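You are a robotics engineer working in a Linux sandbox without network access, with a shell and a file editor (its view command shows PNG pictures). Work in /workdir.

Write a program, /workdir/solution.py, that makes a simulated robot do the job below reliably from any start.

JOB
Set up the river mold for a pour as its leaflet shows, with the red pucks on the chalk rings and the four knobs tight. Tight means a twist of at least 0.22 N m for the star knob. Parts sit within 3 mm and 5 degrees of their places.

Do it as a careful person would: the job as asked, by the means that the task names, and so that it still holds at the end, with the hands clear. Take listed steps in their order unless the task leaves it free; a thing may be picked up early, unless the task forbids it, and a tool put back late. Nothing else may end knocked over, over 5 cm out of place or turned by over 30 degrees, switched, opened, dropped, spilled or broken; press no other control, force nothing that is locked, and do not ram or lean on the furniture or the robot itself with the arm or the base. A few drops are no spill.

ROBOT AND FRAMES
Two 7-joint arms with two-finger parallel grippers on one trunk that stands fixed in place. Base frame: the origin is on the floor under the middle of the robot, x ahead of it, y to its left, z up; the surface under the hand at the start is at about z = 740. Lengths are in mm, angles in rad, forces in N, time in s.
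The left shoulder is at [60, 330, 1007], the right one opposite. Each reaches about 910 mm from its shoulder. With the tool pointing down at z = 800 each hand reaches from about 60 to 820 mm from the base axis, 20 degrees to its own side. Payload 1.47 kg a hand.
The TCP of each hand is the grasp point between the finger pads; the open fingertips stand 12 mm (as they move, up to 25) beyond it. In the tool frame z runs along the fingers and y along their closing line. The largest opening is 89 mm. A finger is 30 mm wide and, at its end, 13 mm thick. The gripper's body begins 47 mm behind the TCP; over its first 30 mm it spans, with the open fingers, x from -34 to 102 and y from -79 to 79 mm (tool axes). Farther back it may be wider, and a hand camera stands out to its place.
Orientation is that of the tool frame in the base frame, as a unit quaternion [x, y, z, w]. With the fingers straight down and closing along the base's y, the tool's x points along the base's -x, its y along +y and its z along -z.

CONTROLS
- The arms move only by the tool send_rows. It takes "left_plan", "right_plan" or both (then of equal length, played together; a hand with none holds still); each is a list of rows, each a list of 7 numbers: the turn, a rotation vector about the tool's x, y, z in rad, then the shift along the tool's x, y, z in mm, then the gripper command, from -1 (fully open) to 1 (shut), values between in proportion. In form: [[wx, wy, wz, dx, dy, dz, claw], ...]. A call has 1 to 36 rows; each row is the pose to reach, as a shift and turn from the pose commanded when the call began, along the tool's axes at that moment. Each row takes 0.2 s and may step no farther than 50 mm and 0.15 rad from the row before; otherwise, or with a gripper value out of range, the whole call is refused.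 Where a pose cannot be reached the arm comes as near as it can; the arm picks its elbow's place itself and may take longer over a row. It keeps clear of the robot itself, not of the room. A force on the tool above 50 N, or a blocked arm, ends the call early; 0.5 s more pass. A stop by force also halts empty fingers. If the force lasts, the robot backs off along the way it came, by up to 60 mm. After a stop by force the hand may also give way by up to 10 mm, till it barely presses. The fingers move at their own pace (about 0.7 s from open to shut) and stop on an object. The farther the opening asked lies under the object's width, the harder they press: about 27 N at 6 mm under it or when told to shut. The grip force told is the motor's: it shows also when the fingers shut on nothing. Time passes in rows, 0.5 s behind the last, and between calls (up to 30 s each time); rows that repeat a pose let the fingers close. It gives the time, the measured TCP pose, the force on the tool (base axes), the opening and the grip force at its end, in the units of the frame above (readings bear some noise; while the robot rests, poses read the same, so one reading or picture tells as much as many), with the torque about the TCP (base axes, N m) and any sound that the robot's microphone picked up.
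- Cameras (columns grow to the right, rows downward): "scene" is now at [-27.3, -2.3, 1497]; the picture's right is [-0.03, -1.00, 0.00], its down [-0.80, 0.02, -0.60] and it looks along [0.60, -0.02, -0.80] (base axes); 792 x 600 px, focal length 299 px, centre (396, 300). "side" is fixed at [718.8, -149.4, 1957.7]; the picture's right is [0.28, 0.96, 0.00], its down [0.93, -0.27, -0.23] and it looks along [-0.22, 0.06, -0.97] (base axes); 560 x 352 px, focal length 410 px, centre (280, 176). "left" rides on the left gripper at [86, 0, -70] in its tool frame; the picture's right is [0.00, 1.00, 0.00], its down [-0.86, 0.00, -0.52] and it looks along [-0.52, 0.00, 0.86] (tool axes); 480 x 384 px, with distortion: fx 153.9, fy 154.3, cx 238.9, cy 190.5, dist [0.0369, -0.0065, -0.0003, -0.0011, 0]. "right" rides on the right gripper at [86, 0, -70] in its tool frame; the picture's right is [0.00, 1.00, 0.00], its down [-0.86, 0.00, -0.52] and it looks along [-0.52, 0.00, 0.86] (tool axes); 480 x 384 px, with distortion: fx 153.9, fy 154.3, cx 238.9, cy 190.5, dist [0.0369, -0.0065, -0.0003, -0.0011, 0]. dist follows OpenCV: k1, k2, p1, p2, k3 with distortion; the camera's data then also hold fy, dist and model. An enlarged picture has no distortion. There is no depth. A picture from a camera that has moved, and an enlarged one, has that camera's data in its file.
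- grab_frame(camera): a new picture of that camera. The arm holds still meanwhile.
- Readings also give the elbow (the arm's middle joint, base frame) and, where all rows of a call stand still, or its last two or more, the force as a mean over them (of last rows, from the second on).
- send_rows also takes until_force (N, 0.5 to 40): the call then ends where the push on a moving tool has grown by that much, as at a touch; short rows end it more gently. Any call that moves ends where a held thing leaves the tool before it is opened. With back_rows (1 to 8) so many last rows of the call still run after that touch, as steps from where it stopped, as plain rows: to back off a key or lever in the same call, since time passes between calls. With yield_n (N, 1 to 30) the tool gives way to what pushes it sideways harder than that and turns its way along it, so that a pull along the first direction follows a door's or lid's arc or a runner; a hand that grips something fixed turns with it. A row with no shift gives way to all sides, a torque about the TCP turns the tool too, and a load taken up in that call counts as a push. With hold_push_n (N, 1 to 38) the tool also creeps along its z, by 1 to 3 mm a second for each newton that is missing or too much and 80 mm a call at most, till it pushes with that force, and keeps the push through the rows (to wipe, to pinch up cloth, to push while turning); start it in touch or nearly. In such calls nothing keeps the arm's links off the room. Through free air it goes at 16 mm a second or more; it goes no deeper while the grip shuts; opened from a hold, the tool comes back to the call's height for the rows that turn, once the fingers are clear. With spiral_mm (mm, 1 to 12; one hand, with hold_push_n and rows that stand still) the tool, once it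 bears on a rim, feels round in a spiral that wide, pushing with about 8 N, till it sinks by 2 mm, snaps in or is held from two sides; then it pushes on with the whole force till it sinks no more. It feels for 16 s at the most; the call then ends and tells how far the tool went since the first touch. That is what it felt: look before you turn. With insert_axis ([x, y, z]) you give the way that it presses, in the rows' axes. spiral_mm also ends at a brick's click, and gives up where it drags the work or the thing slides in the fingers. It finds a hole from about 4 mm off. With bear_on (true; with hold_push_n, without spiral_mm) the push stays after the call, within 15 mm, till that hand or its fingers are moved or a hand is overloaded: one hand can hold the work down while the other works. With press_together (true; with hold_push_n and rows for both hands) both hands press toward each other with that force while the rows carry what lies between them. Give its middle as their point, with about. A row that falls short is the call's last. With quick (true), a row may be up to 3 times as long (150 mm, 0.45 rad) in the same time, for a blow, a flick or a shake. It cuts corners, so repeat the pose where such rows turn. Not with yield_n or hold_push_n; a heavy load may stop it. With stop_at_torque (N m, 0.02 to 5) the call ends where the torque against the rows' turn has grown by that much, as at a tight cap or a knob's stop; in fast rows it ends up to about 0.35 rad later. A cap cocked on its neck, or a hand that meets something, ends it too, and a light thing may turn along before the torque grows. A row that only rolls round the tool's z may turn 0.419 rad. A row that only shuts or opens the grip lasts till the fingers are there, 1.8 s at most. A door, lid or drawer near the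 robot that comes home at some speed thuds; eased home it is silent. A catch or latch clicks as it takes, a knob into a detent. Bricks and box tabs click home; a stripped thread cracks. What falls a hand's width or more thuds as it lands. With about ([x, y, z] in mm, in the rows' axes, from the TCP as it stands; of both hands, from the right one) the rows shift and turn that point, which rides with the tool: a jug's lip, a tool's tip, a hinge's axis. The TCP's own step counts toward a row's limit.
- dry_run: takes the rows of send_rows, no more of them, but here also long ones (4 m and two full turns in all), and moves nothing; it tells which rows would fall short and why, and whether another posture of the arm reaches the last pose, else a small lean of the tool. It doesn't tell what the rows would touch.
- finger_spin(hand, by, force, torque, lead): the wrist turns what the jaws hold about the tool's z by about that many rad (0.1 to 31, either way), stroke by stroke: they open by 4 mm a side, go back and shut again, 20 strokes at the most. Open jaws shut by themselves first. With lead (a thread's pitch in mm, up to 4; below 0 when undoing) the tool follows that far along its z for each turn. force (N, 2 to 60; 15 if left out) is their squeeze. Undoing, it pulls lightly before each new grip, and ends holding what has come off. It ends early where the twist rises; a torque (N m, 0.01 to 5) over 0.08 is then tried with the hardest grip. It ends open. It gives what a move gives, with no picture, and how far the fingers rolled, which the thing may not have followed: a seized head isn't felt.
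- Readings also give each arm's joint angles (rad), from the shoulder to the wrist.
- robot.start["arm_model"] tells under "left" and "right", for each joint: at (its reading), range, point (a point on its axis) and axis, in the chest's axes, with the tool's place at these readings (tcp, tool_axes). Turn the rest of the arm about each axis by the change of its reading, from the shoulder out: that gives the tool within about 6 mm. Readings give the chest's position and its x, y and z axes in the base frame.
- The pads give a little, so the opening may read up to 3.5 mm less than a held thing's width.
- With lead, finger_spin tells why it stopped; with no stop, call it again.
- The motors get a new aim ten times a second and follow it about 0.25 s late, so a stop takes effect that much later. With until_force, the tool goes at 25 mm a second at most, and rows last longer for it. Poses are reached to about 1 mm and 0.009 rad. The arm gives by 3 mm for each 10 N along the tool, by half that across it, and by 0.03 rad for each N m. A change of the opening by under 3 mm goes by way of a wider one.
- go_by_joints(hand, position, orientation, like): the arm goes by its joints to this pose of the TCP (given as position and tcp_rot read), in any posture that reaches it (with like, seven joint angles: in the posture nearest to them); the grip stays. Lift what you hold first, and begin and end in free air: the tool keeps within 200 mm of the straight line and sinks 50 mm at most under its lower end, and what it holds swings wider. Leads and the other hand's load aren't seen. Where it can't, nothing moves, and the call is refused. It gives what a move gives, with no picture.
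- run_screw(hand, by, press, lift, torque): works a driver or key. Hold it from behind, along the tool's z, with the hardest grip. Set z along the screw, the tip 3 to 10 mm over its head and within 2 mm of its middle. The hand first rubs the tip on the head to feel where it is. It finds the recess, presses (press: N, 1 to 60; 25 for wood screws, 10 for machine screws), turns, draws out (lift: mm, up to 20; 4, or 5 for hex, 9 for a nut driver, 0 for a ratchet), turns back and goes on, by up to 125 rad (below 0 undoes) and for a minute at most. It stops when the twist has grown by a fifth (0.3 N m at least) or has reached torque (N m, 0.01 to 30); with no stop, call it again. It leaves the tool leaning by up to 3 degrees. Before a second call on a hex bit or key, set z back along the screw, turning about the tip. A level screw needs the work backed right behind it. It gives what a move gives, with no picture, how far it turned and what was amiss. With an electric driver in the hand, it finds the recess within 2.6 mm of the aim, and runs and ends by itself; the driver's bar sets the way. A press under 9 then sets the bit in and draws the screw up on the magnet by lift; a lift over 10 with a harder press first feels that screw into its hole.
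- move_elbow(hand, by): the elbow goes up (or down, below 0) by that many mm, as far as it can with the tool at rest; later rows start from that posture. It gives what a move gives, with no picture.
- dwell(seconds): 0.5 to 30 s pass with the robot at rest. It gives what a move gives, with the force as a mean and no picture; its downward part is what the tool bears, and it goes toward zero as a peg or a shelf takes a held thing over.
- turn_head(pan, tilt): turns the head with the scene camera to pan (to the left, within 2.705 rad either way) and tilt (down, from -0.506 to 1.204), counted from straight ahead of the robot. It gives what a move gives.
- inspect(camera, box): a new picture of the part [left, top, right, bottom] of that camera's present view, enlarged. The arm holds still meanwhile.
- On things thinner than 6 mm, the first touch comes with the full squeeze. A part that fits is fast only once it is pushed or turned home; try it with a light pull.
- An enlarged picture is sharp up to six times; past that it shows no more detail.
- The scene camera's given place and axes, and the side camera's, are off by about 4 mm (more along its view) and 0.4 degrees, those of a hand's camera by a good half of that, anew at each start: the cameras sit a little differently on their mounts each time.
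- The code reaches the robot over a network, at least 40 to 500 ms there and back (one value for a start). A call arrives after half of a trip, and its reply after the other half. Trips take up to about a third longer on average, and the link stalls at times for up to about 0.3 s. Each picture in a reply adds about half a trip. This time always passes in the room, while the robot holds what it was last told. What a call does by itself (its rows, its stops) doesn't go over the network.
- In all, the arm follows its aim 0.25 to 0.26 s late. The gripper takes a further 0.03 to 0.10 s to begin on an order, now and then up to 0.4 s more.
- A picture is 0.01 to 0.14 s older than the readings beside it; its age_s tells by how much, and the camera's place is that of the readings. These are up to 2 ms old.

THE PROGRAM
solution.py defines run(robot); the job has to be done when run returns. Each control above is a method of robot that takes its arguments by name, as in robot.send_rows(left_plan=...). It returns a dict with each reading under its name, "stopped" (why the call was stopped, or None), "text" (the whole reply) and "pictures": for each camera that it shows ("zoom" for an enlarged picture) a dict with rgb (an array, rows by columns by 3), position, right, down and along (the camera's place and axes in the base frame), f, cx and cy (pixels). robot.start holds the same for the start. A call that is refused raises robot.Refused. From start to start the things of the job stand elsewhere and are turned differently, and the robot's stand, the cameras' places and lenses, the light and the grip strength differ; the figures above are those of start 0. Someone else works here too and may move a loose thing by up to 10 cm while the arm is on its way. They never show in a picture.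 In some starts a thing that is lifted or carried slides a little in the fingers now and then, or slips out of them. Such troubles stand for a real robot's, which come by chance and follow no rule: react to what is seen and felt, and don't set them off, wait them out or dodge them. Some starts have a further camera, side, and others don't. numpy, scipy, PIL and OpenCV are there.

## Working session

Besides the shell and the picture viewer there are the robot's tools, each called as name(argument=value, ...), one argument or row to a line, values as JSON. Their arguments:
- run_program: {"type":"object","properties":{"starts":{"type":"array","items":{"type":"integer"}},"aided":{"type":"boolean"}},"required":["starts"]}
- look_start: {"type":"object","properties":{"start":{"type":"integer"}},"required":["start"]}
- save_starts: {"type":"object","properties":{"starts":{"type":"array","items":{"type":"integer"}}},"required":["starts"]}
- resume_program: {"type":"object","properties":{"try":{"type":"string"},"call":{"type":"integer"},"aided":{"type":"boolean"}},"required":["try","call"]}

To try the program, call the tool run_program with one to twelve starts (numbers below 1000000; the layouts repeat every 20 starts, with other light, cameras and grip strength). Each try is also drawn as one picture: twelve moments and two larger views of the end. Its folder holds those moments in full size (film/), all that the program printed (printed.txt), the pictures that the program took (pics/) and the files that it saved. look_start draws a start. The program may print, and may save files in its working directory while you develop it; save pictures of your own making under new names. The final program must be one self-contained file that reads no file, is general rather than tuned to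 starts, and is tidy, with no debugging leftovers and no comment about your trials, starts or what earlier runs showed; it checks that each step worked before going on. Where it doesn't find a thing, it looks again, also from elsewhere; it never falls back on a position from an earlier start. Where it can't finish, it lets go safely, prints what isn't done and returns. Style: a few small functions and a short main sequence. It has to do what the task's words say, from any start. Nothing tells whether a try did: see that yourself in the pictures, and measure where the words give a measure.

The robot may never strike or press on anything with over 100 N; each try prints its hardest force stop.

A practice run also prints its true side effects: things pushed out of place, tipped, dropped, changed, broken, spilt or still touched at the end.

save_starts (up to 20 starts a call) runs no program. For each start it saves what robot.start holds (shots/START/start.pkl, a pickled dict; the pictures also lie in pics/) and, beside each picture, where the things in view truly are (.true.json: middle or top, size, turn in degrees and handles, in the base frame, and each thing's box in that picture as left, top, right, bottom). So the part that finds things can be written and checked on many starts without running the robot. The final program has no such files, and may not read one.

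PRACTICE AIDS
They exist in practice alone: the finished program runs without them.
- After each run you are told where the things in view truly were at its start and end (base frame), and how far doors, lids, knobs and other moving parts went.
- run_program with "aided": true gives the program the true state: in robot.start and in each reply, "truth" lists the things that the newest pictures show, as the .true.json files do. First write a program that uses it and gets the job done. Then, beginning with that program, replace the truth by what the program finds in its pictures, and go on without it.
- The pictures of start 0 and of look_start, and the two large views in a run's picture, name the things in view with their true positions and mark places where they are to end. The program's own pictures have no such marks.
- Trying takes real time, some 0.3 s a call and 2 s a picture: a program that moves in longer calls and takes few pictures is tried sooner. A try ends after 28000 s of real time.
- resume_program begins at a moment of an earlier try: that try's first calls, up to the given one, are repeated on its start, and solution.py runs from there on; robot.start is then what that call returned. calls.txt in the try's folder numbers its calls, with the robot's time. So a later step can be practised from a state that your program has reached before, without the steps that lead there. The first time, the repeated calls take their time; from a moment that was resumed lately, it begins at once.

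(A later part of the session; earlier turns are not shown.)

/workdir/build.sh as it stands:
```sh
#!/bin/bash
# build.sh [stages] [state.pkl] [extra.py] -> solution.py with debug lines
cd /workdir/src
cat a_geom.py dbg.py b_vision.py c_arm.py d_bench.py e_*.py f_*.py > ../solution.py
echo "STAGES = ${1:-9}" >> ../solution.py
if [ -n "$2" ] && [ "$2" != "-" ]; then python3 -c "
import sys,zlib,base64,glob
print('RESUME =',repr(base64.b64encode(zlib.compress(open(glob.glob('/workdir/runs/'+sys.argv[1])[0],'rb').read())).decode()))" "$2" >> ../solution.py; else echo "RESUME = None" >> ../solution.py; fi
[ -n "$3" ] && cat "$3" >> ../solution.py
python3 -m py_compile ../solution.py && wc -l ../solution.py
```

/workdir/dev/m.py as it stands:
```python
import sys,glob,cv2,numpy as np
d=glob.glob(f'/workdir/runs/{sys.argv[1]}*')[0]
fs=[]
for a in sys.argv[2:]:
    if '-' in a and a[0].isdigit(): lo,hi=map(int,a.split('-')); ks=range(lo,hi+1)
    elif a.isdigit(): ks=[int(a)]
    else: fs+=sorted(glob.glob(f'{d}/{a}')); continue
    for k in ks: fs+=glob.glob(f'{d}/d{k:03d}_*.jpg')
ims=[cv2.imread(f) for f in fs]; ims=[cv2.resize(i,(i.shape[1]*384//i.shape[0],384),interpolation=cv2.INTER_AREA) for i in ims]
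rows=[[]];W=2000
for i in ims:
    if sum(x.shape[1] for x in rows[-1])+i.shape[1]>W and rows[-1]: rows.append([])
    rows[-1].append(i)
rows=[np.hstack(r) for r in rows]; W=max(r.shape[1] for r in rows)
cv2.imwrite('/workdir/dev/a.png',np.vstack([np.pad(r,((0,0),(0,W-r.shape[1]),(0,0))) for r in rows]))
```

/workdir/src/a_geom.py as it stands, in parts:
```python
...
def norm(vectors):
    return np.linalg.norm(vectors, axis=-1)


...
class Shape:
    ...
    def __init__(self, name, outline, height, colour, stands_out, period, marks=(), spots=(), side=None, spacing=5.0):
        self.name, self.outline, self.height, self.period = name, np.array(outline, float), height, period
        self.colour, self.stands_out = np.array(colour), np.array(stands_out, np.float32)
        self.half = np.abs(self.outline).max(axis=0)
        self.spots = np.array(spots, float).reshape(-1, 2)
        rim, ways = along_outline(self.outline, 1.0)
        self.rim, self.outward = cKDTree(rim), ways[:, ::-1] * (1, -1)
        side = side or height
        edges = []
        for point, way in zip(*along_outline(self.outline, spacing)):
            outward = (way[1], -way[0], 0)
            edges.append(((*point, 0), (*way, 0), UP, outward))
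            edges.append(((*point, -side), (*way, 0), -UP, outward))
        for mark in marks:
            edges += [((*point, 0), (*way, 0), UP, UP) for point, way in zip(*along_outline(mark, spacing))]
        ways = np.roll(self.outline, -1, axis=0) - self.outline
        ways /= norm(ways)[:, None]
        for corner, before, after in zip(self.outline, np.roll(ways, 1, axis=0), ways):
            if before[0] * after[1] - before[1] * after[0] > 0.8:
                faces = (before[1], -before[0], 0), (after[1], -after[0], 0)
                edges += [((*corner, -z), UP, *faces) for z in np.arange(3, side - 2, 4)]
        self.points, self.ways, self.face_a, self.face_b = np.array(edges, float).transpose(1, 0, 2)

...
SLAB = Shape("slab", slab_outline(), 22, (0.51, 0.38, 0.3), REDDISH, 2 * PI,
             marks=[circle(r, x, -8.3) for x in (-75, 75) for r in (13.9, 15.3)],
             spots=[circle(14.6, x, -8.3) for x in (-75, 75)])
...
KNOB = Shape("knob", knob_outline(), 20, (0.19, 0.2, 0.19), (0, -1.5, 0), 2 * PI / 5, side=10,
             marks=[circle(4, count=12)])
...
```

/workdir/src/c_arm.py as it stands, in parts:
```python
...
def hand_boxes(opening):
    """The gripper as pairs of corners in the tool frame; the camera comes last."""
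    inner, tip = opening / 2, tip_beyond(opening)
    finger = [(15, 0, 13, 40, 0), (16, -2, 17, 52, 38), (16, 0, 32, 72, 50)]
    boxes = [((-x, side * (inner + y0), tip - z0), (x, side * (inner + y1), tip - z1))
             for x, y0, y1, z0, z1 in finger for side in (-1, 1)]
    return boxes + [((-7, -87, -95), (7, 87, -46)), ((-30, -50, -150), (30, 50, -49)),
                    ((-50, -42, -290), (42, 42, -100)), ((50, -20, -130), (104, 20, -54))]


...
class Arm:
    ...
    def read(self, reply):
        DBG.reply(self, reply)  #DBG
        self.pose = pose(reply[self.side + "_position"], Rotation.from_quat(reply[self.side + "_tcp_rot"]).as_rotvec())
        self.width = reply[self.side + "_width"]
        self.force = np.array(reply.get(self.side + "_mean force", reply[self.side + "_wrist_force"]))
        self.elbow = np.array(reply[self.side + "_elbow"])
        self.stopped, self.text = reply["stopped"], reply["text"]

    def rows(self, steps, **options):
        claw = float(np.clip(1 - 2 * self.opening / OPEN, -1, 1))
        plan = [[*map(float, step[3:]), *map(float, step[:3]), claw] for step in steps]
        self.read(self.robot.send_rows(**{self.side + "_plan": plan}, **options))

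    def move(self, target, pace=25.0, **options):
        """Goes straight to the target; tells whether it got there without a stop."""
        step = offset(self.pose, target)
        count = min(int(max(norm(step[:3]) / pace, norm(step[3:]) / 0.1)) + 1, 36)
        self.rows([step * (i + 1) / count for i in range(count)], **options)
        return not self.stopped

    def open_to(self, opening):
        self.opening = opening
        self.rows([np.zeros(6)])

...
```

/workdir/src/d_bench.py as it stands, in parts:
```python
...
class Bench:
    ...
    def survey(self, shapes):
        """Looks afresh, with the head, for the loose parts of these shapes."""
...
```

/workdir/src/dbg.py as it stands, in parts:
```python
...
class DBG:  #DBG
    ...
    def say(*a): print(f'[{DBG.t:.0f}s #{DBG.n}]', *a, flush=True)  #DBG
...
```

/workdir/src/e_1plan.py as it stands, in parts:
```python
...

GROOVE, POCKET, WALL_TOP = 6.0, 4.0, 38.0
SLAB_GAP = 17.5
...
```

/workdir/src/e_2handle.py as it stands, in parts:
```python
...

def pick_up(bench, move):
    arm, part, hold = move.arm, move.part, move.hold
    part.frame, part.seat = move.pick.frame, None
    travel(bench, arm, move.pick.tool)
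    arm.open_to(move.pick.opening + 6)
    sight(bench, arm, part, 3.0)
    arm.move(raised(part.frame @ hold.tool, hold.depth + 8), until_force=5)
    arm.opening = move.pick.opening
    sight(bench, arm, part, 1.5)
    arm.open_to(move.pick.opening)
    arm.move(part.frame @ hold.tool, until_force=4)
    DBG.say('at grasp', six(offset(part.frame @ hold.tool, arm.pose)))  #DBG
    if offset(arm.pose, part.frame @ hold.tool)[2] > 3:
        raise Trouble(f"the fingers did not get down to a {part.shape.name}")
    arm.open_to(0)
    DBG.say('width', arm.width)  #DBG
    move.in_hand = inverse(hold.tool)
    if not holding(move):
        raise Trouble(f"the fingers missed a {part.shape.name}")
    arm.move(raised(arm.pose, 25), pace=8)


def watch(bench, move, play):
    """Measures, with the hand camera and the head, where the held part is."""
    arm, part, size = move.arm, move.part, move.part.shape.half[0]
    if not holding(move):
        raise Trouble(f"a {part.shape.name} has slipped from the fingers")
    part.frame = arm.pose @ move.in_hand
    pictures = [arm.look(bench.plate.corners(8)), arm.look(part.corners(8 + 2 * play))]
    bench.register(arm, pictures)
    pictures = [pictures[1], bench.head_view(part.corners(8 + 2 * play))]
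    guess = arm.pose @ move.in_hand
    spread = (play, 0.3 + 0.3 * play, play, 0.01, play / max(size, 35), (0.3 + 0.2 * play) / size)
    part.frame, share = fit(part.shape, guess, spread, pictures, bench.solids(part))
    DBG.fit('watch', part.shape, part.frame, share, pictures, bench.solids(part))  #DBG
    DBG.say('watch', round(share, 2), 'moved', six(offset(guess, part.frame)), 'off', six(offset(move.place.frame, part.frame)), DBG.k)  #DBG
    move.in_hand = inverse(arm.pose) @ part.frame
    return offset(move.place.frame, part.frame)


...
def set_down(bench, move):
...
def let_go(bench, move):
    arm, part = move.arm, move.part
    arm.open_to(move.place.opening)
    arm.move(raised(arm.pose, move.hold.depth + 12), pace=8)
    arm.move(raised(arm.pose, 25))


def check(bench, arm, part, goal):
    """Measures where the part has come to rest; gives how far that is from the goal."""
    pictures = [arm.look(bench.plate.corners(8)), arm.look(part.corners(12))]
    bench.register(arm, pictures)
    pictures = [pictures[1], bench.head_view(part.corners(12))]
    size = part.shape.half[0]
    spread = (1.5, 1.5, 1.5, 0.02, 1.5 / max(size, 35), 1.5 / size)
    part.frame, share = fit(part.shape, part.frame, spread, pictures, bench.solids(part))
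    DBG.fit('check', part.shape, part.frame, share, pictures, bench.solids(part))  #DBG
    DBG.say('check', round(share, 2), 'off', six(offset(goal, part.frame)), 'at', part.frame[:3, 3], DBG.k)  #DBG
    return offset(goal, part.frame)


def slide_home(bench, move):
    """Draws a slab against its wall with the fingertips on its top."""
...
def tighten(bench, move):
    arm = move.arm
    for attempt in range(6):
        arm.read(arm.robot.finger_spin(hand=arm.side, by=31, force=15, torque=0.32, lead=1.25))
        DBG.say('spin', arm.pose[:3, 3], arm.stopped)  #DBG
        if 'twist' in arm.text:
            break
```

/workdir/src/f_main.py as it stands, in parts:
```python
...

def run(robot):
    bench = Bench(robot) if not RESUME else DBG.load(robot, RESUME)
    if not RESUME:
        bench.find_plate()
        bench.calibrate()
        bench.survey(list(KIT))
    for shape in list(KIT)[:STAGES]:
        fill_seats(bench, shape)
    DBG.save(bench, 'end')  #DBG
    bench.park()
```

View /workdir/dev/a.png

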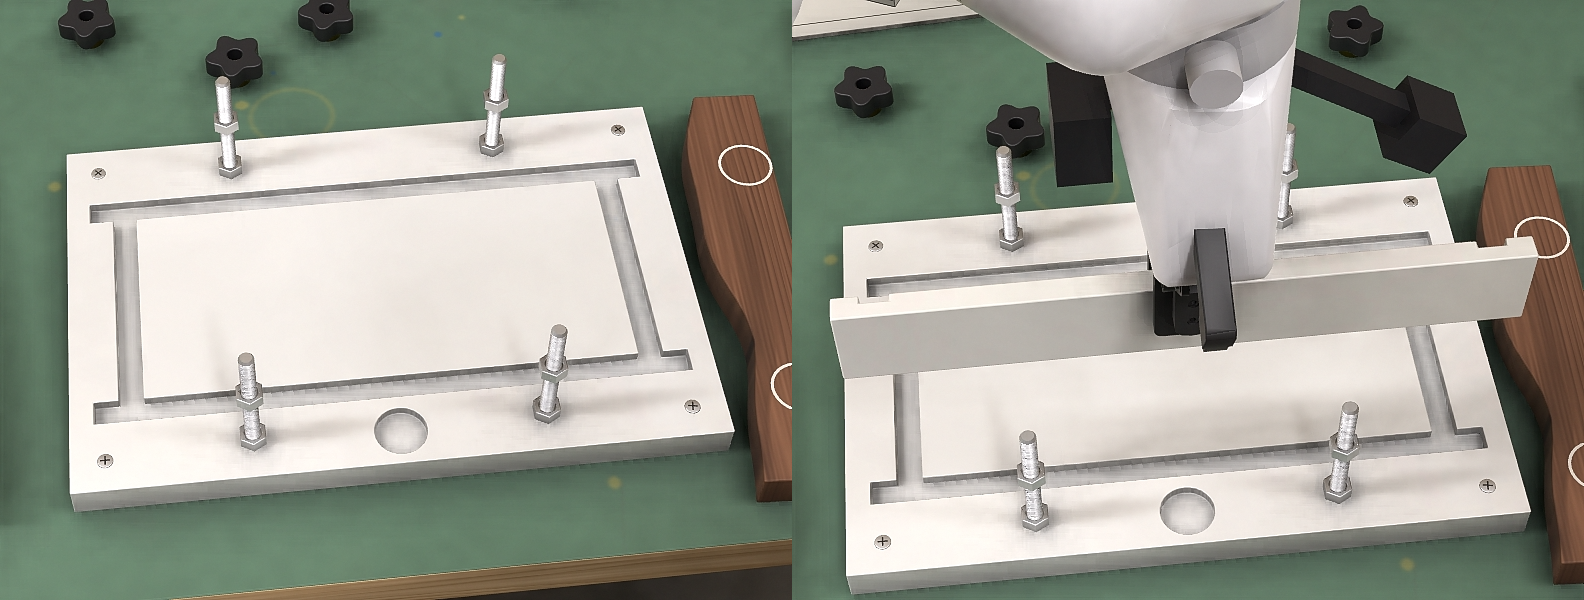

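```bash
cd /workdir && cat > dev/ed.py <<'EOF'
def sub(name, *pairs):
    p='/workdir/src/'+name; s=open(p).read()
    for a,b in zip(pairs[::2],pairs[1::2]):
        assert s.count(a)==1,(name,a,s.count(a))
        s=s.replace(a,b)
    open(p,'w').write(s)
def block(name, start, end, new):
    p='/workdir/src/'+name; s=open(p).read()
    i=s.index(start); j=s.index(end,i+1) if end else len(s)
    open(p,'w').write(s[:i]+new+s[j:])
EOF
python3 - <<'EOF'
import sys; sys.path.insert(0,'/workdir/dev')
from ed import *
sub('a_geom.py','''        ways /= norm(ways)[:, None]
''','''        ways *= ((norm(ways) > 10) / norm(ways))[:, None]
''')
sub('c_arm.py',"((-50, -42, -290), (42, 42, -100)), ((50, -20, -130), (104, 20, -54))]","((-42, -42, -290), (42, 42, -100)), ((-68, -30, -160), (-30, 30, -78)),\n                    ((50, -20, -130), (104, 20, -54))]")
sub('e_1plan.py',"6.0, 4.0, 38.0","5.0, 4.0, 39.0")
sub('e_2handle.py',"play, 0.01, play / max","play, 0.0007, play / max","(1.5, 1.5, 1.5, 0.02, 1.5","(1.5, 1.5, 1.5, 0.0007, 1.5")
block('f_main.py',"        pick_up(bench, move)","def run(",'''        try:
            pick_up(bench, move)
            set_down(bench, move)
            if shape is KNOB and move.seat in seats:
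                move.arm.rows([np.zeros(6)] * 2, hold_push_n=6, spiral_mm=3)
                watch(bench, move, 2)
                tighten(bench, move)
                move.part.frame = move.seat.frame
            let_go(bench, move)
            check(bench, move.arm, move.part, move.place.frame)
            if move.seat in seats:
                move.part.seat = move.seat
                if shape is SLAB:
                    slide_home(bench, move)
        except Trouble as trouble:
            DBG.say('TROUBLE', trouble)  #DBG
            move.arm.open_to(move.pick.opening)
            bench.survey([shape])


''')
EOF
./build.sh 9 '009*/state_71.pkl'
```

```text
1136 ../solution.py
```

resume_program(
  try="009_start0",
  call=71,
)

```text
start 0: the program crashed; ended at 136 s after 18 calls; force stops 0; side effects: none; picture: runs/010_start0/film.png
truly, at the start (base frame, mm): long mold wall middle [552.0, 167.0, 762.0], turned 8.0 degrees; short mold wall middle [526.0, 296.0, 762.0], turned -90.0 degrees; walnut slab middle [499.0, -283.0, 751.0], turned -3.0 degrees; clamp bar middle [550.0, -477.0, 748.0], turned 95.0 degrees; long mold wall middle [621.0, 241.0, 762.0], turned 0.0 degrees; short mold wall middle [473.0, 448.0, 762.0], turned -171.0 degrees; walnut slab middle [579.0, -381.0, 751.0], turned 177.0 degrees; clamp bar middle [522.0, -568.0, 748.0], turned 89.0 degrees; hold-down puck middle [394.0, 268.0, 751.0], turned -28.0 degrees; hold-down puck middle [592.0, 349.0, 751.0], turned 151.0 degrees; hold-down puck middle [722.0, 369.0, 751.0], turned -177.0 degrees; hold-down puck middle [368.0, 171.0, 751.0], turned -3.0 degrees; bubble level middle [522.0, 363.0, 747.0], turned -8.0 degrees; star knob middle [695.0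, -13.0, 750.0], turned 96.0 degrees; star knob middle [738.0, 75.0, 750.0], turned -113.0 degrees; star knob middle [756.0, -224.0, 750.0], turned -169.0 degrees
truly, at the end (base frame, mm): long mold wall middle [477.0, -52.0, 765.0], turned 90.0 degrees; short mold wall middle [526.0, 296.0, 762.0], turned -90.0 degrees; walnut slab middle [499.0, -283.0, 751.0], turned -3.0 degrees; clamp bar middle [550.0, -477.0, 748.0], turned 95.0 degrees; long mold wall middle [449.0, -80.0, 775.0], turned -90.0 degrees; short mold wall middle [473.0, 448.0, 762.0], turned -171.0 degrees; walnut slab middle [579.0, -381.0, 751.0], turned 177.0 degrees; clamp bar middle [522.0, -568.0, 748.0], turned 89.0 degrees; hold-down puck middle [394.0, 268.0, 751.0], turned -28.0 degrees; hold-down puck middle [592.0, 349.0, 751.0], turned 151.0 degrees; hold-down puck middle [722.0, 369.0, 751.0], turned -177.0 degrees; hold-down puck middle [368.0, 171.0, 751.0], turned -3.0 degrees; bubble level middle [522.0, 363.0, 747.0], turned -8.0 degrees; star knob middle [695.0, -13.0, 750.0], turned 96.0 degrees; star knob middle [738.0, 75.0, 750.0], turned -113.0 degrees; star knob middle [756.0, -224.0, 750.0], turned -169.0 degrees
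[0s #0] SAVED long wall 0
[0s #0] MOVE long wall left [550.51 166.38] -> [580.97 -79.81 796.  ] 3.0
[116s #4] sight long wall 0.82 [ 2.4 -0.3  0.   0.   0.  -1.2] 1
[120s #6] sight long wall 0.84 [ 0.  -0.3  0.   0.   0.  -0.7] 2
[122s #9] at grasp [ 0.2 -1.1 -0.4  0.  -0.  -2.9]
[124s #10] width 12.0
[129s #13]    > left stopped (left hand): the held thing left the tool; the commanded pose is now the measured one [-0.2, 0.0, -0.6] [0.06, -0.03, 0.01]
[129s #13] TROUBLE the hand was stopped on its way
[135s #16] search long wall 0.43(394,-85,-90) 0.42(394,-71,-90) 0.41(767,24,-86) 0.39(768,-0,94)
[135s #16] SAVED long wall 18
Traceback (most recent call last):
  File "solution.py", line 1132, in run
    fill_seats(bench, shape)
    ~~~~~~~~~~^^^^^^^^^^^^^^
  File "solution.py", line 1103, in fill_seats
    move = choose_move(bench, [part for part in bench.parts if part.shape is shape and part.seat is None], empty)
  File "solution.py", line 944, in choose_move
    move = first_clear(bench, moves_to(bench, parts, seats))
                              ~~~~~~~~^^^^^^^^^^^^^^^^^^^^^
  File "solution.py", line 894, in moves_to
    for hold in holds_for(parts[0].shape, lean):
                          ~~~~~^^^
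IndexError: list index out of range
```

View /workdir/runs/010_start0/film.png

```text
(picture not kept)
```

```bash
cd /workdir; cat runs/010_start0/calls.txt | tail -22; ls runs/010_start0/film
```

```text
68 111.0 s send_rows
69 111.1 s inspect
70 111.3 s inspect
71 111.5 s inspect
72 112.7 s send_rows
73 114.9 s go_by_joints
74 115.9 s send_rows
75 116.0 s inspect
76 119.5 s send_rows
77 119.6 s inspect
78 120.7 s send_rows
79 122.5 s send_rows
80 123.5 s send_rows
81 124.9 s send_rows
82 126.5 s send_rows
83 129.2 s go_by_joints
84 130.2 s send_rows
85 132.9 s go_by_joints
86 135.4 s go_by_joints
87 135.5 s inspect
88 135.6 s inspect
89 135.8 s inspect
00_0s.png
01_17s.png
02_22s.png
03_33s.png
04_45s.png
05_50s.png
06_80s.png
07_86s.png
08_107s.png
09_120s.png
10_127s.png
11_136s.png
```

```bash
cd /workdir && ./build.sh
```

```text
1136 ../solution.py
```

run_program(
  starts=[1],
)

```text
start 1: the program ran to its end; ended at 886 s after 681 calls; force stops 0; side effects: none; picture: runs/011_start1/film.png
truly, at the start (base frame, mm): long mold wall middle [540.0, 229.0, 762.0], turned 7.0 degrees; short mold wall middle [483.0, 425.0, 762.0], turned -3.0 degrees; walnut slab middle [524.0, -208.0, 751.0], turned -2.0 degrees; clamp bar middle [494.0, -382.0, 748.0], turned 85.0 degrees; long mold wall middle [561.0, 313.0, 762.0], turned 10.0 degrees; short mold wall middle [736.0, 441.0, 762.0], turned -156.0 degrees; walnut slab middle [539.0, -293.0, 751.0], turned -180.0 degrees; clamp bar middle [621.0, -506.0, 748.0], turned -48.0 degrees; hold-down puck middle [396.0, 450.0, 751.0], turned -164.0 degrees; hold-down puck middle [555.0, 506.0, 751.0], turned 45.0 degrees; hold-down puck middle [605.0, 399.0, 751.0], turned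 73.0 degrees; hold-down puck middle [410.0, 519.0, 751.0], turned 51.0 degrees; bubble level middle [593.0, 452.0, 747.0], turned -160.0 degrees; star knob middle [706.0, 169.0, 750.0], turned 2.0 degrees; star knob middle [702.0, 81.0, 750.0], turned 45.0 degrees; star knob middle [699.0, -91.0, 750.0], turned -153.0 degrees
truly, at the end (base frame, mm): long mold wall middle [581.0, 20.0, 775.0], turned 90.0 degrees; short mold wall middle [516.0, -116.0, 775.0], turned -90.0 degrees; walnut slab middle [552.0, 21.0, 770.0], turned 90.0 degrees; clamp bar middle [515.0, -55.0, 811.0], turned 90.0 degrees; long mold wall middle [449.0, 20.0, 775.0], turned -90.0 degrees; short mold wall middle [515.0, 156.0, 775.0], turned 90.0 degrees; walnut slab middle [479.0, 21.0, 770.0], turned -90.0 degrees; clamp bar middle [515.0, 96.0, 811.0], turned 90.0 degrees; hold-down puck middle [396.0, 450.0, 751.0], turned -164.0 degrees; hold-down puck middle [555.0, 506.0, 751.0], turned 45.0 degrees; hold-down puck middle [605.0, 399.0, 751.0], turned 73.0 degrees; hold-down puck middle [410.0, 519.0, 751.0], turned 51.0 degrees; bubble level middle [422.0, 20.0, 761.0], turned 139.0 degrees; star knob middle [706.0, 169.0, 750.0], turned 2.0 degrees; star knob middle [702.0, 81.0, 750.0], turned 45.0 degrees; star knob middle [699.0, -91.0, 750.0], turned -153.0 degrees
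424.19 -55.13 850.5 ] 2.6
[777s #599] sight knob 0.19 [ 0.7 -0.   0.   0.   0.   2.3] 159
[777s #599] TROUBLE a knob is not where it was
[783s #603] search knob 0.91(699,81,27) 0.90(685,-4,9) 0.89(704,168,55) 0.88(696,-91,46) 0.46(687,-90,44) 0.46(690,80,23) 0.43(676,-4,10)
[783s #603] SAVED knob 605
[783s #603] MOVE knob left [699.49  81.28] -> [424.19 -55.13 850.5 ] 2.6
[792s #609] sight knob 0.26 [ 1.  -0.1  0.   0.   0.   5.8] 160
[792s #609] TROUBLE a knob is not where it was
[797s #613] search knob 0.91(699,81,27) 0.91(685,-4,9) 0.90(696,-91,46) 0.89(704,168,55) 0.45(690,80,24) 0.44(687,-90,44) 0.43(676,-4,10)
[797s #613] SAVED knob 615
[797s #613] MOVE knob left [699.48  81.28] -> [424.19 -55.13 850.5 ] 2.6
[807s #619] sight knob 0.17 [ 1.9 -2.   0.   0.   0.  10.7] 161
[807s #619] TROUBLE a knob is not where it was
[814s #623] search knob 0.91(699,81,27) 0.90(696,-91,46) 0.90(685,-4,9) 0.89(704,168,55) 0.49(690,80,24) 0.40(687,-90,44) 0.40(676,-4,10)
[814s #623] SAVED knob 625
[814s #623] MOVE knob left [699.48  81.29] -> [424.19 -55.13 850.5 ] 2.6
[823s #629] sight knob 0.31 [ 1.3 -1.3  0.   0.   0.   4. ] 162
[823s #629] TROUBLE a knob is not where it was
[830s #633] search knob 0.91(696,-91,46) 0.91(699,81,27) 0.91(685,-4,9) 0.89(704,168,55) 0.46(690,80,24) 0.45(676,-4,10) 0.41(687,-90,44)
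[830s #633] SAVED knob 635
[830s #633] MOVE knob left [699.47  81.28] -> [424.19 -55.13 850.5 ] 2.6
[839s #639] sight knob 0.41 [ 2.  -0.8  0.   0.   0.   4.2] 163
[839s #639] TROUBLE a knob is not where it was
[844s #643] search knob 0.91(699,81,27) 0.91(685,-4,8) 0.90(696,-91,46) 0.89(704,168,55) 0.46(690,80,24) 0.45(687,-90,45) 0.44(676,-4,10)
[844s #643] SAVED level 645
[844s #643] MOVE level left [590.53 451.39] -> [421.17  19.86 770.5 ] 9.2
[852s #648] sight level 0.74 [ 2.  -1.3  0.   0.   0.  -0. ] 164
[856s #650] sight level 0.69 [ 0.  -0.1  0.   0.   0.  -0. ] 165
[859s #653] at grasp [ 1.1 -0.9 -0.4  4.8  3.7 -1.7]
[860s #654] width 26.2
[867s #658] watch 0.95 moved [-0.5 -0.7 -1.4 -0.  34.2  0. ] off [ -1.4  -0.1 106.4  -1.5  34.   -1.1] 167
[872s #662] watch 1.0 moved [ 0.   0.  -0.3  0.  -4.3  0. ] off [ 0.4 -1.9 11.9 -0.7 -1.5 -1.8] 169
[874s #666] watch 1.0 moved [-0.  -0.  -0.  -0.   1.5  0. ] off [-0.5  0.6  4.5 -0.2 -1.1 -2. ] 171
[876s #670] watch 1.0 moved [-0.   0.  -0.   0.   2.4  0. ] off [-0.3  0.5 -1.1 -3.1  1.4 -1.4] 173
[880s #676] check 1.0 off [ 0.4  0.2 -0.4 -3.1 12.5 -1.5] at [421.59  20.1  770.06] 175
[880s #676] SAVED end 678
```

```bash
cd /workdir; grep -v -e SAVED -e search runs/011_start1/printed.txt | cut -c1-190 | awk '/MOVE puck/{c++} c<2' | sed 's/stopped in row//; s/; the commanded pose is now the measured one//; s/  */ /g' | head -130
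```

```text
[51s #31] calibration [-1.48 3.24 -8.18 0.81 1.44 1.89 -1.76 0.22 2.24 -0.58 0.7 4.72 4.4 -0.89 -2.72] [0.84 0.35 1.1 1.12 0.73 0.93]
[51s #31] mold [514.17 19.89 758. ] 0.0002834703055586634 head [-0.79 -0.21 3.71 -6.76 -2.33 11.17]
[51s #31] MOVE long wall left [560.1 312.97] -> [448.17 19.87 797. ] 2.8
[78s #37] sight long wall 0.81 [ 0.2 0.2 0. 0. 0. -1.5] 10
[82s #39] sight long wall 0.85 [ 0.2 -1.4 0. 0. 0. 0.4] 11
[86s #42] at grasp [-0.3 0.1 -1.2 2.7 -7.8 -0.2]
[87s #43] width 12.0
[92s #46] watch 0.77 moved [ 0.4 -0.8 -1.9 0.3 3.7 2.4] off [ 0. -1.3 108.8 1.8 0.8 3.4] 13
[98s #50] watch 0.62 moved [-0.6 -0.2 0.1 0.1 0.6 -0.3] off [ 1.2 0.1 13.7 1.5 2.3 -0.8] 15
[100s #54] watch 0.57 moved [-0.1 0. 0.3 0.1 -0.3 -0.1] off [-0.5 0.7 6.7 -5.7 2.1 -1.1] 17
[103s #58] > left 1 (left hand): touch [-0.1, 0.0, -1.4] [-0.02, 0.02, 0.0]
[103s #58] watch 0.67 moved [ 0.2 0. -0.7 -0.1 -2.1 0.5] off [-0.4 0.1 -0.7 -0.8 3.1 2.4] 19
[108s #64] check 0.82 off [-0.6 0.6 -1.9 -0.8 0.6 0.4] at [448.78 20.45 795.06] 21
[108s #64] MOVE long wall left [538.65 228.57] -> [580.17 19.91 797. ] 3.0
[113s #70] sight long wall 0.91 [-0.4 0.3 0. 0. 0. -1.4] 22
[117s #72] sight long wall 0.85 [ 0.7 -1. 0. 0. 0. -0.9] 23
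[120s #75] at grasp [ 1.3 -0.2 -3. -3.8 -4.2 -4.3]
[120s #75] TROUBLE the fingers did not get down to a long wall
[126s #79] MOVE long wall left [538.68 228.56] -> [580.17 19.91 797. ] 3.0
[136s #85] sight long wall 0.82 [-0.1 0.3 0. 0. 0. -1.2] 24
[140s #87] sight long wall 0.82 [ 1. -0.7 0. 0. 0. -0.3] 25
[143s #90] at grasp [-0.4 -1.3 2.5 0.1 -2. 0.4]
[144s #91] width 12.0
[150s #94] watch 0.82 moved [-0.3 -0.8 0.4 -0.2 3.3 -1.7] off [ -0. 1. 110.3 -1.7 2.1 -2.9] 27
[156s #98] watch 0.72 moved [ 1. 0.2 0.4 0.1 -0.9 0.8] off [-0.5 -0.6 15.2 -1. 0.1 -0.8] 29
[158s #102] watch 0.7 moved [-0.6 -0.1 -0.3 -0.2 1.1 -0.3] off [-0.3 -0.8 6.7 -0.2 0.7 7. ] 31
[160s #106] watch 0.83 moved [-0.9 0. -0.7 0. 0.1 0.9] off [ 0.8 0. -1.5 -3.4 5.7 -1.5] 33
[164s #112] check 0.85 off [ 0.2 -0.3 -1.4 -3.3 0.4 -0.6] at [580.5 20.09 795.62] 35
[164s #112] MOVE short wall left [481.44 424.34] -> [ 514.21 -116.11 797. ] 2.7
[171s #118] sight short wall 0.62 [-0.4 -0.7 0. 0. 0. 5.8] 36
[174s #120] sight short wall 0.61 [-1.1 -0.7 0. 0. 0. 2. ] 37
[178s #123] at grasp [-0.4 0.6 -0. 2.8 -2.9 0.3]
[179s #124] width 12.0
[186s #128] watch 0.69 moved [ 2.4 -0.9 -0.4 -0. 7.9 5.2] off [ 3. 2.5 110. -1.6 10.6 4.5] 39
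[191s #132] watch 0.73 moved [ 0. 0.1 -0.3 -0. -2.7 -3.1] off [-0.3 -0.6 52.2 -1.9 -9. 1.9] 41
[192s #136] watch 0.66 moved [-0.1 -0. -0.1 -0.1 0.6 0.6] off [-0.8 0.4 46.6 -2.1 2.4 -6.7] 43
[196s #140] > left 2 (left hand): touch [-1.0, 2.5, 0.6] [0.03, -0.05, 0.02]
[196s #140] watch 0.79 moved [-0. 0. -0.3 -0. 4.6 2.8] off [-0. -0.8 4. 4.7 3.7 5.2] 45
[200s #144] > left the left tool went since the first touch: [-1.1, 0.8, -5.4] | 2 (left hand): it sank and bears again, or is held from two sides; the commanded pose is no
[200s #144] watch 0.83 moved [-0.5 0.1 -0.7 -0. 15.2 -0.6] off [-1.6 0.1 -2.2 -1.3 21.6 -1.5] 47
[205s #150] check 0.82 off [-1.6 0.2 -2.7 -1.4 25.8 -5.4] at [ 512.64 -115.94 794.34] 49
[205s #150] MOVE short wall left [734.27 440.73] -> [514.13 155.89 797. ] 2.9
[211s #157] sight short wall 0.86 [-1.4 -1.6 0. 0. 0. 0.3] 50
[215s #159] sight short wall 0.61 [-0. -1.5 0. 0. 0. -1.5] 51
[218s #162] at grasp [-2. 1.3 -1.1 4.5 -7.7 -1.9]
[219s #163] width 12.0
[224s #166] watch 0.5 moved [ 3. -0.8 -1.3 0. 33.9 2.8] off [ 3.4 -1.1 109. 0.8 39.7 2.4] 53
[228s #170] watch 0.57 moved [-0.2 0. 0.4 0.1 2. 1.2] off [-1.3 1.5 49.9 -1.3 -3.2 4.7] 55
[230s #174] watch 0.57 moved [-0. -0. -0.1 0. -1.2 1.5] off [ 0.6 -0.2 49.5 -2.2 -1.9 -3. ] 57
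[232s #178] > left 1 (left hand): touch [0.1, -0.1, 0.6] [0.01, -0.03, 0.01]
[232s #178] watch 0.7 moved [ 0.7 0.1 -0.9 0. -14.9 -4. ] off [ 1. -0.3 41.2 -2.1 -18.7 -7.3] 59
[238s #182] > left the left tool went since the first touch: [0.4, -0.6, -12.3] | 2 (left hand): it sank and bears again, or is held from two sides; the commanded pose is n
[238s #182] watch 0.72 moved [ -1.1 0. -0.5 0. -56.5 -0.7] off [ 2.6 -0.9 28.1 1.3 -232.3 3.5] 61
[240s #186] watch 0.65 moved [ 0.1 0.1 0.3 0.1 -1.8 -0.7] off [ 0.1 -0.7 49. -2. 0.8 3.1] 63
[242s #190] watch 0.62 moved [ 0. 0. 0.1 0.1 -1.4 -0.5] off [ 0.3 0.3 46.2 -0.8 -0.8 -5.9] 65
[246s #194] watch 0.83 moved [-0. -0.1 -0.1 -0. 6.4 -1. ] off [ 0.2 0.2 0.2 0.1 4.6 -1.3] 67
[250s #200] check 0.84 off [-0.1 0.2 -0.7 0.1 9.9 -1.3] at [514.03 156.12 796.3 ] 69
[250s #200] MOVE slab right [ 523.27 -207.26] -> [533.07 19.9 780. ] 4.9
[263s #209] sight slab 0.7 [-0.1 0.8 0. 0. 0. -1.8] 70
[268s #211] sight slab 0.62 [ 0.8 -1.1 0. 0. 0. -0.9] 71
[271s #214] at grasp [-0. 2.2 -1. -0. -2. -3.6]
[272s #215] width 47.6
[278s #218] watch 0.58 moved [-2.5 0.3 -1.6 0. 1.7 -1.9] off [ -0.7 1.4 103.4 1.4 2.3 -1.9] 73
[281s #222] watch 0.64 moved [ 2.1 -0.1 -0.6 0. -3.4 1.6] off [-1.9 -1.1 45.7 2.6 0.3 -3.2] 75
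[283s #226] watch 0.75 moved [-0.3 0. -0.4 0.1 0.1 -1.1] off [ 0.9 -0.3 41.6 -6. -0.8 5.7] 77
[286s #230] watch 0.66 moved [-0. -0.2 0.4 -0. -0.7 2.1] off [ 0.6 0.3 0.3 1. -2.7 -2.4] 79
[291s #236] check 0.72 off [ 0.7 0.2 0.4 1. -1.4 -4.2] at [532.85 20.6 780.38] 81
[302s #244] > right 1 (right hand): touch [-0.7, -0.3, -0.4] [-0.03, 0.04, -0.03]
[307s #246] check 0.73 off [ 0.3 3.8 -0.5 0. 2.5 3.8] at [546.73 20.19 779.46] 83
[315s #253] > right 1 (right hand): touch [-0.2, -0.6, 1.1] [0.01, -0.01, 0.02]
[320s #255] check 0.8 off [ 1.3 -0.1 -0.1 0. -0.5 1.2] at [550.71 21.21 779.86] 85
[320s #255] MOVE slab right [ 537.88 -292.15] -> [495.27 19.89 780. ] 7.5
[325s #261] sight slab 0.77 [-0. 0.9 0. 0. 0. -1.6] 86
[329s #263] sight slab 0.62 [ 0.1 -0.3 0. 0. 0. 0.9] 87
[332s #266] at grasp [ 0.2 0.6 3.1 -2. -2. 3. ]
[334s #267] width 47.2
[339s #270] watch 0.79 moved [-0.7 -0. 1.1 -0.2 2.2 3. ] off [ -0.7 0. 105.9 0.2 -0.5 -1.1] 89
[343s #274] watch 0.77 moved [-0.2 0. 0.5 -0.1 -2.1 -1. ] off [-2.1 -2.8 46.8 0.5 0.6 3.4] 91
[345s #278] watch 0.77 moved [-0. -0. 0. -0.1 0. -0.2] off [ 1.5 0.4 40.4 0.2 -0.7 2.6] 93
[348s #282] watch 0.63 moved [ 0.1 -0. 0.5 0. -1.8 -1.6] off [ 0.7 0.3 0.3 0.4 -0.5 -5.3] 95
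[353s #288] check 0.75 off [-0.5 0.2 -0.2 0.5 0.9 -6.7] at [495.45 20.36 779.8 ] 97
[364s #296] > right 1 (right hand): touch [0.1, 0.0, 0.4] [-0.02, 0.04, -0.02]
[369s #298] check 0.75 off [-0.7 2.6 -0.4 -0. -1.1 -3.3] at [480.42 20.6 779.63] 99
[377s #305] > right 1 (right hand): touch [0.1, 0.3, 1.4] [0.02, -0.01, 0.02]
[382s #307] check 0.74 off [-0.7 0.5 0.2 -0. -0.9 -1.7] at [478.23 20.58 780.18] 101
[382s #307] MOVE puck left [408.49 518.2 ] -> [558.9 96.21 801.9 ] 4.4
[394s #315] sight puck 0.77 [ 1.8 -1.2 0. 0. 0. 0. ] 102
[398s #317] sight puck 0.45 [ 1.7 1.2 0. 0. 0. -0. ] 103
[398s #317] TROUBLE a puck is not where it was
```

```bash
cd /workdir; python3 dev/m.py 011 102 103 104 105 159 160 161 164 165 36 37 71 51; grep -v -e SAVED -e search runs/011_start1/printed.txt | cut -c1-190 | awk '/MOVE clamp/{c=1} /MOVE knob/{c=0} c' | sed 's/stopped in row//; s/; the commanded pose is now the measured one//; s/  */ /g' | head -40
```

```text
[575s #442] MOVE clamp bar right [ 492.67 -381.16] -> [514.19 -55.11 818. ] 2.7
[580s #447] sight clamp bar 0.96 [ 0.7 -1.5 0. 0. 0. 2.3] 126
[585s #449] sight clamp bar 0.46 [ 2. 0.9 0. 0. 0. -1.4] 127
[585s #449] TROUBLE a clamp bar is not where it was
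[590s #453] MOVE clamp bar right [ 492.69 -381.14] -> [514.19 -55.11 818. ] 2.7
[598s #458] sight clamp bar 0.96 [ 0.1 -1.2 0. 0. 0. 2. ] 128
[603s #460] sight clamp bar 0.82 [-0.4 1.2 0. 0. 0. -1.3] 129
[606s #463] at grasp [ 1.3 -0. -0. 2.1 1.9 5.9]
[607s #464] width 26.1
[612s #467] watch 0.87 moved [ 0.8 0.3 -1.2 -0. 9.5 2.9] off [ 0.1 -1.2 59. 1.5 9.9 2.3] 131
[616s #471] watch 0.84 moved [-0. -0.1 0.1 -0. 0.9 0.3] off [ 1. 1.1 34.7 -2.4 -3.4 1.7] 133
[617s #475] watch 0.85 moved [-0.2 0. 0.1 -0. -4.9 0. ] off [ 0.7 -0. 31.3 0.8 -0.3 1.5] 135
[620s #479] watch 0.84 moved [ 0. -0. 0.2 -0. 1.7 -1. ] off [-0.3 -0.1 -0.2 0.9 2.8 2. ] 137
[625s #485] check 0.83 off [-0.6 -0.1 -0.3 0.9 4.3 1. ] at [513.64 -55.18 817.7 ] 139
[625s #485] MOVE clamp bar right [ 620.19 -505.85] -> [514.15 94.89 818. ] 2.9
[632s #492] sight clamp bar 1.0 [-0.2 1.1 0. 0. 0. 0.9] 140
[637s #494] sight clamp bar 0.85 [1.1 1.8 0. 0. 0. 1.7] 141
[640s #497] at grasp [ 0.9 -0.9 1.2 2.3 5.2 3.8]
[641s #498] width 25.6
[648s #502] watch 0.81 moved [-2.8 0.3 -0.9 -0. 13.2 0.9] off [-4.1 0.2 59.3 2.2 12.8 1. ] 143
[650s #506] watch 0.84 moved [-0. 0.1 0.3 -0. 2.8 -1.8] off [ 1.4 -1.1 36. 2.8 5.4 -1.7] 145
[652s #510] watch 0.88 moved [-0.1 -0.1 -0.1 0. -3.8 0.2] off [-0.5 -0.3 31.8 -9.3 -6. -2.4] 147
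[655s #514] watch 0.89 moved [-0. 0. 0.1 -0. 4.6 0.9] off [-0.3 1.1 -0.5 0.8 3.5 -0.5] 149
[660s #520] check 0.87 off [-0.2 1.1 -0.9 0.8 6.3 -0.4] at [513.97 96.03 817.15] 151
```

View /workdir/dev/a.png

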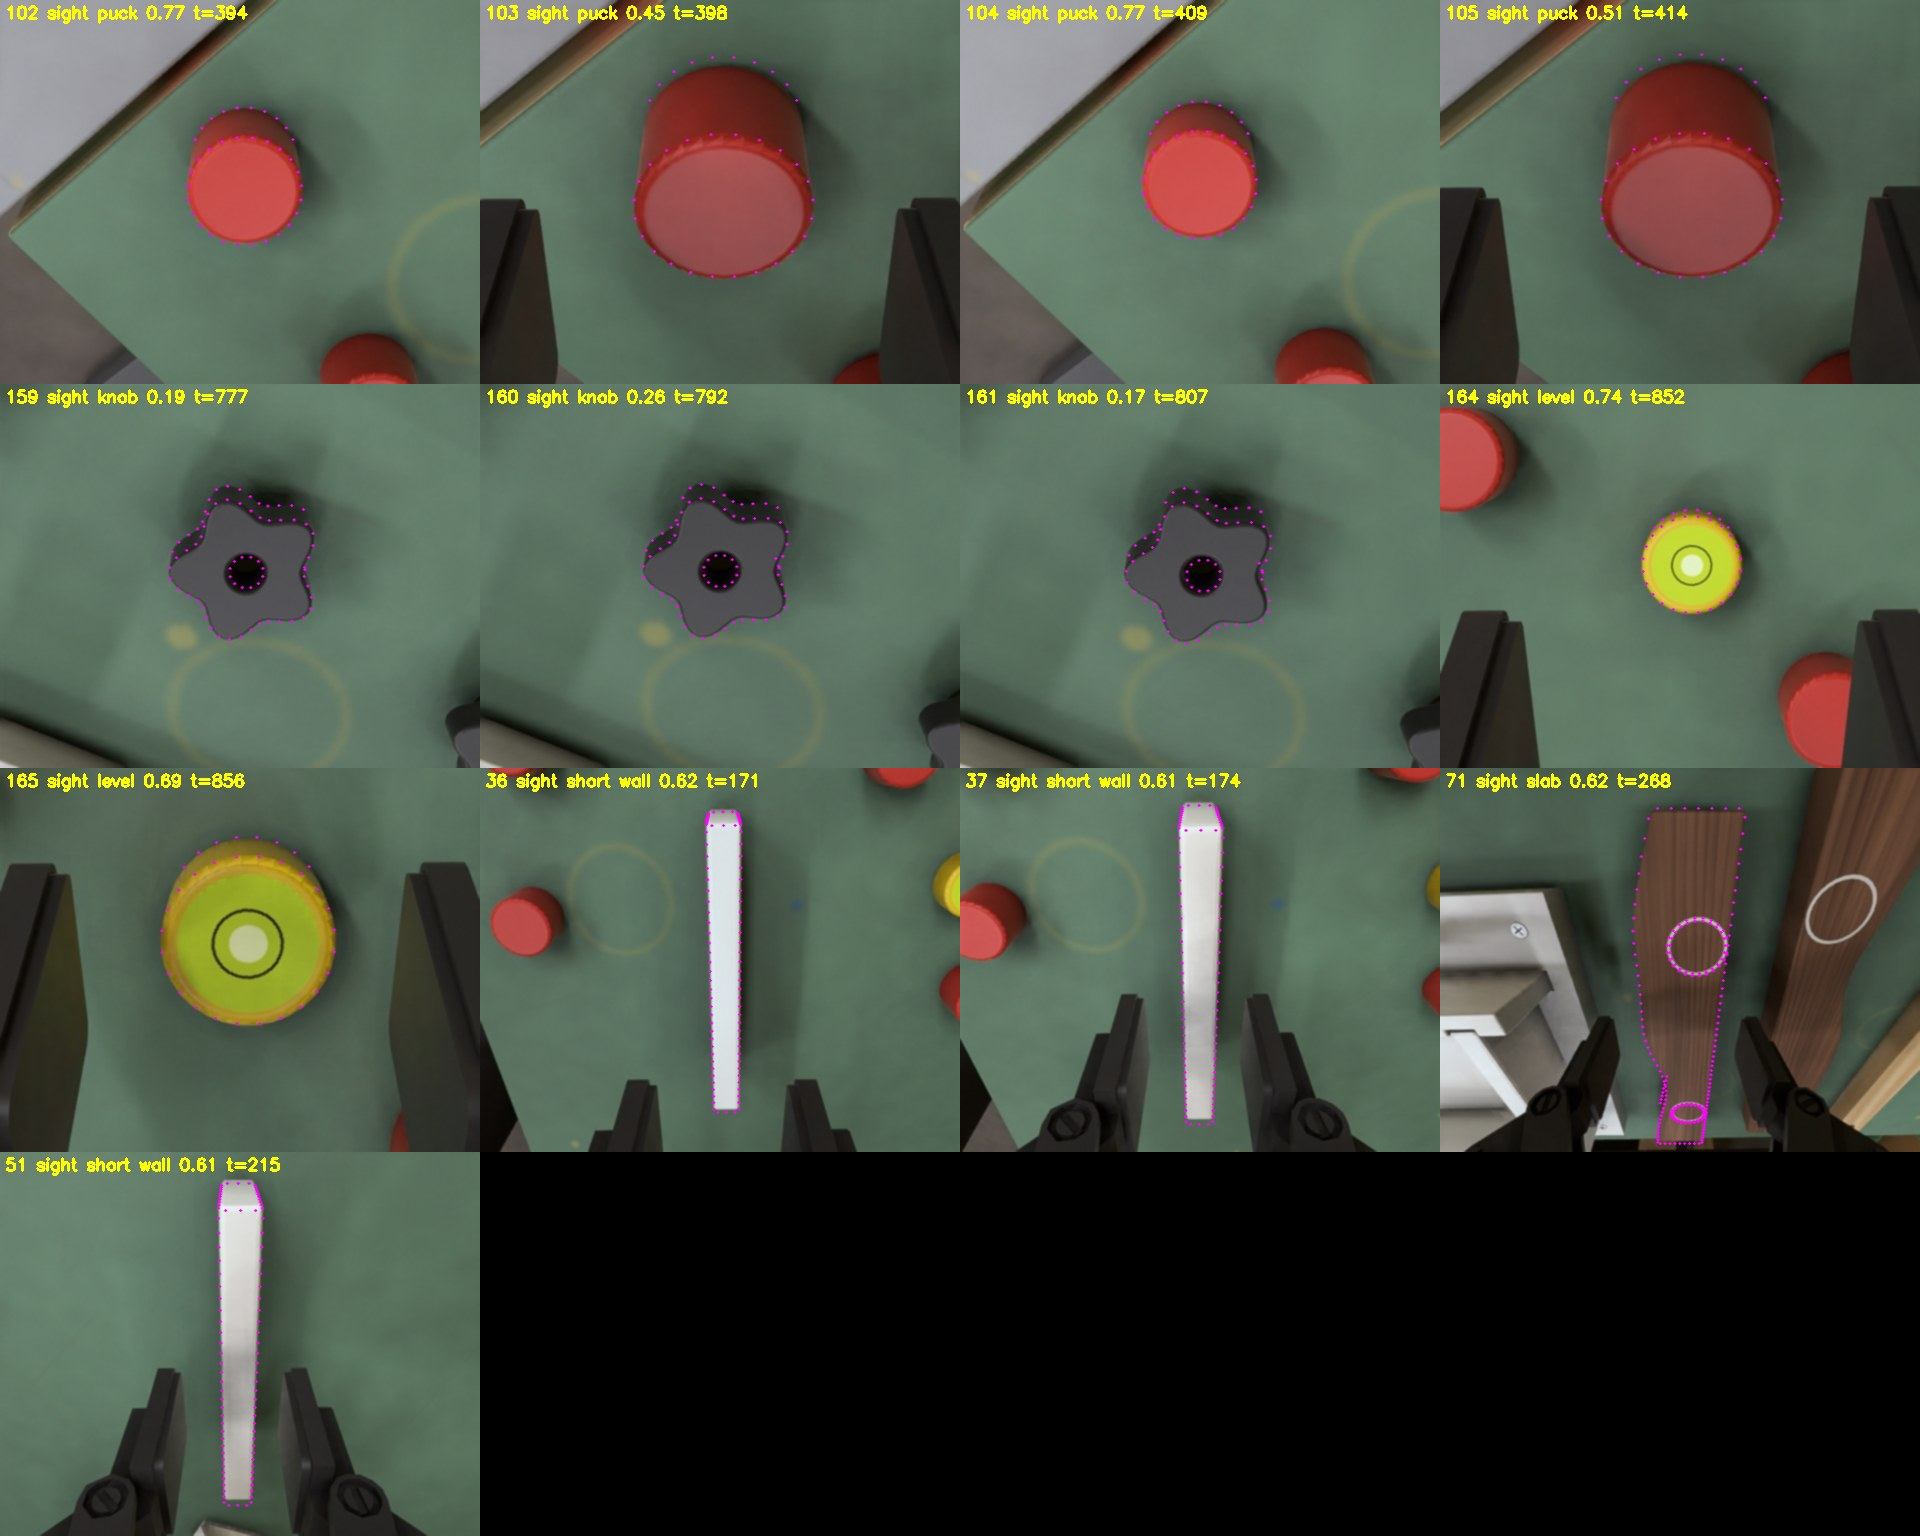

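```bash
cd /workdir; ls runs/011_start1/pics | grep png | tail -42 | tr '\n' ' '; python3 dev/m.py 011 167 169 171 173 175 49 47 61 101 151 ; grep -n inspect runs/011_start1/calls.txt | tail -30 | tr '\n' ' '
```

```text
631_zoom.png 636_zoom.png 640_zoom.png 641_zoom.png 642_zoom.png 646_zoom.png 650_zoom.png 651_zoom.png 652_zoom.png 656_zoom.png 660_zoom.png 661_zoom.png 662_zoom.png 667_zoom.png 671_zoom.png 672_zoom.png 673_zoom.png 677_zoom.png 681_zoom.png 682_zoom.png 683_zoom.png 687_zoom.png 691_zoom.png 692_zoom.png 693_zoom.png 697_zoom.png 699_zoom.png 707_zoom.png 708_zoom.png 709_zoom.png 711_zoom.png 712_zoom.png 713_zoom.png 715_zoom.png 716_zoom.png 717_zoom.png 719_zoom.png 720_zoom.png 721_zoom.png 725_zoom.png 726_zoom.png 727_zoom.png 615:615 797.9 s inspect 619:619 807.0 s inspect 623:623 813.6 s inspect 624:624 813.8 s inspect 625:625 814.1 s inspect 629:629 823.6 s inspect 633:633 830.3 s inspect 634:634 830.5 s inspect 635:635 830.8 s inspect 639:639 838.7 s inspect 643:643 844.2 s inspect 644:644 844.5 s inspect 645:645 844.8 s inspect 648:648 851.7 s inspect 650:650 856.7 s inspect 658:658 866.7 s inspect 659:659 867.0 s inspect 660:660 867.3 s inspect 662:662 872.1 s inspect 663:663 872.3 s inspect 664:664 872.6 s inspect 666:666 873.9 s inspect 667:667 874.1 s inspect 668:668 874.4 s inspect 670:670 875.6 s inspect 671:671 875.9 s inspect 672:672 876.2 s inspect 676:676 880.1 s inspect 677:677 880.3 s inspect 678:678 880.7 s inspect 
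```

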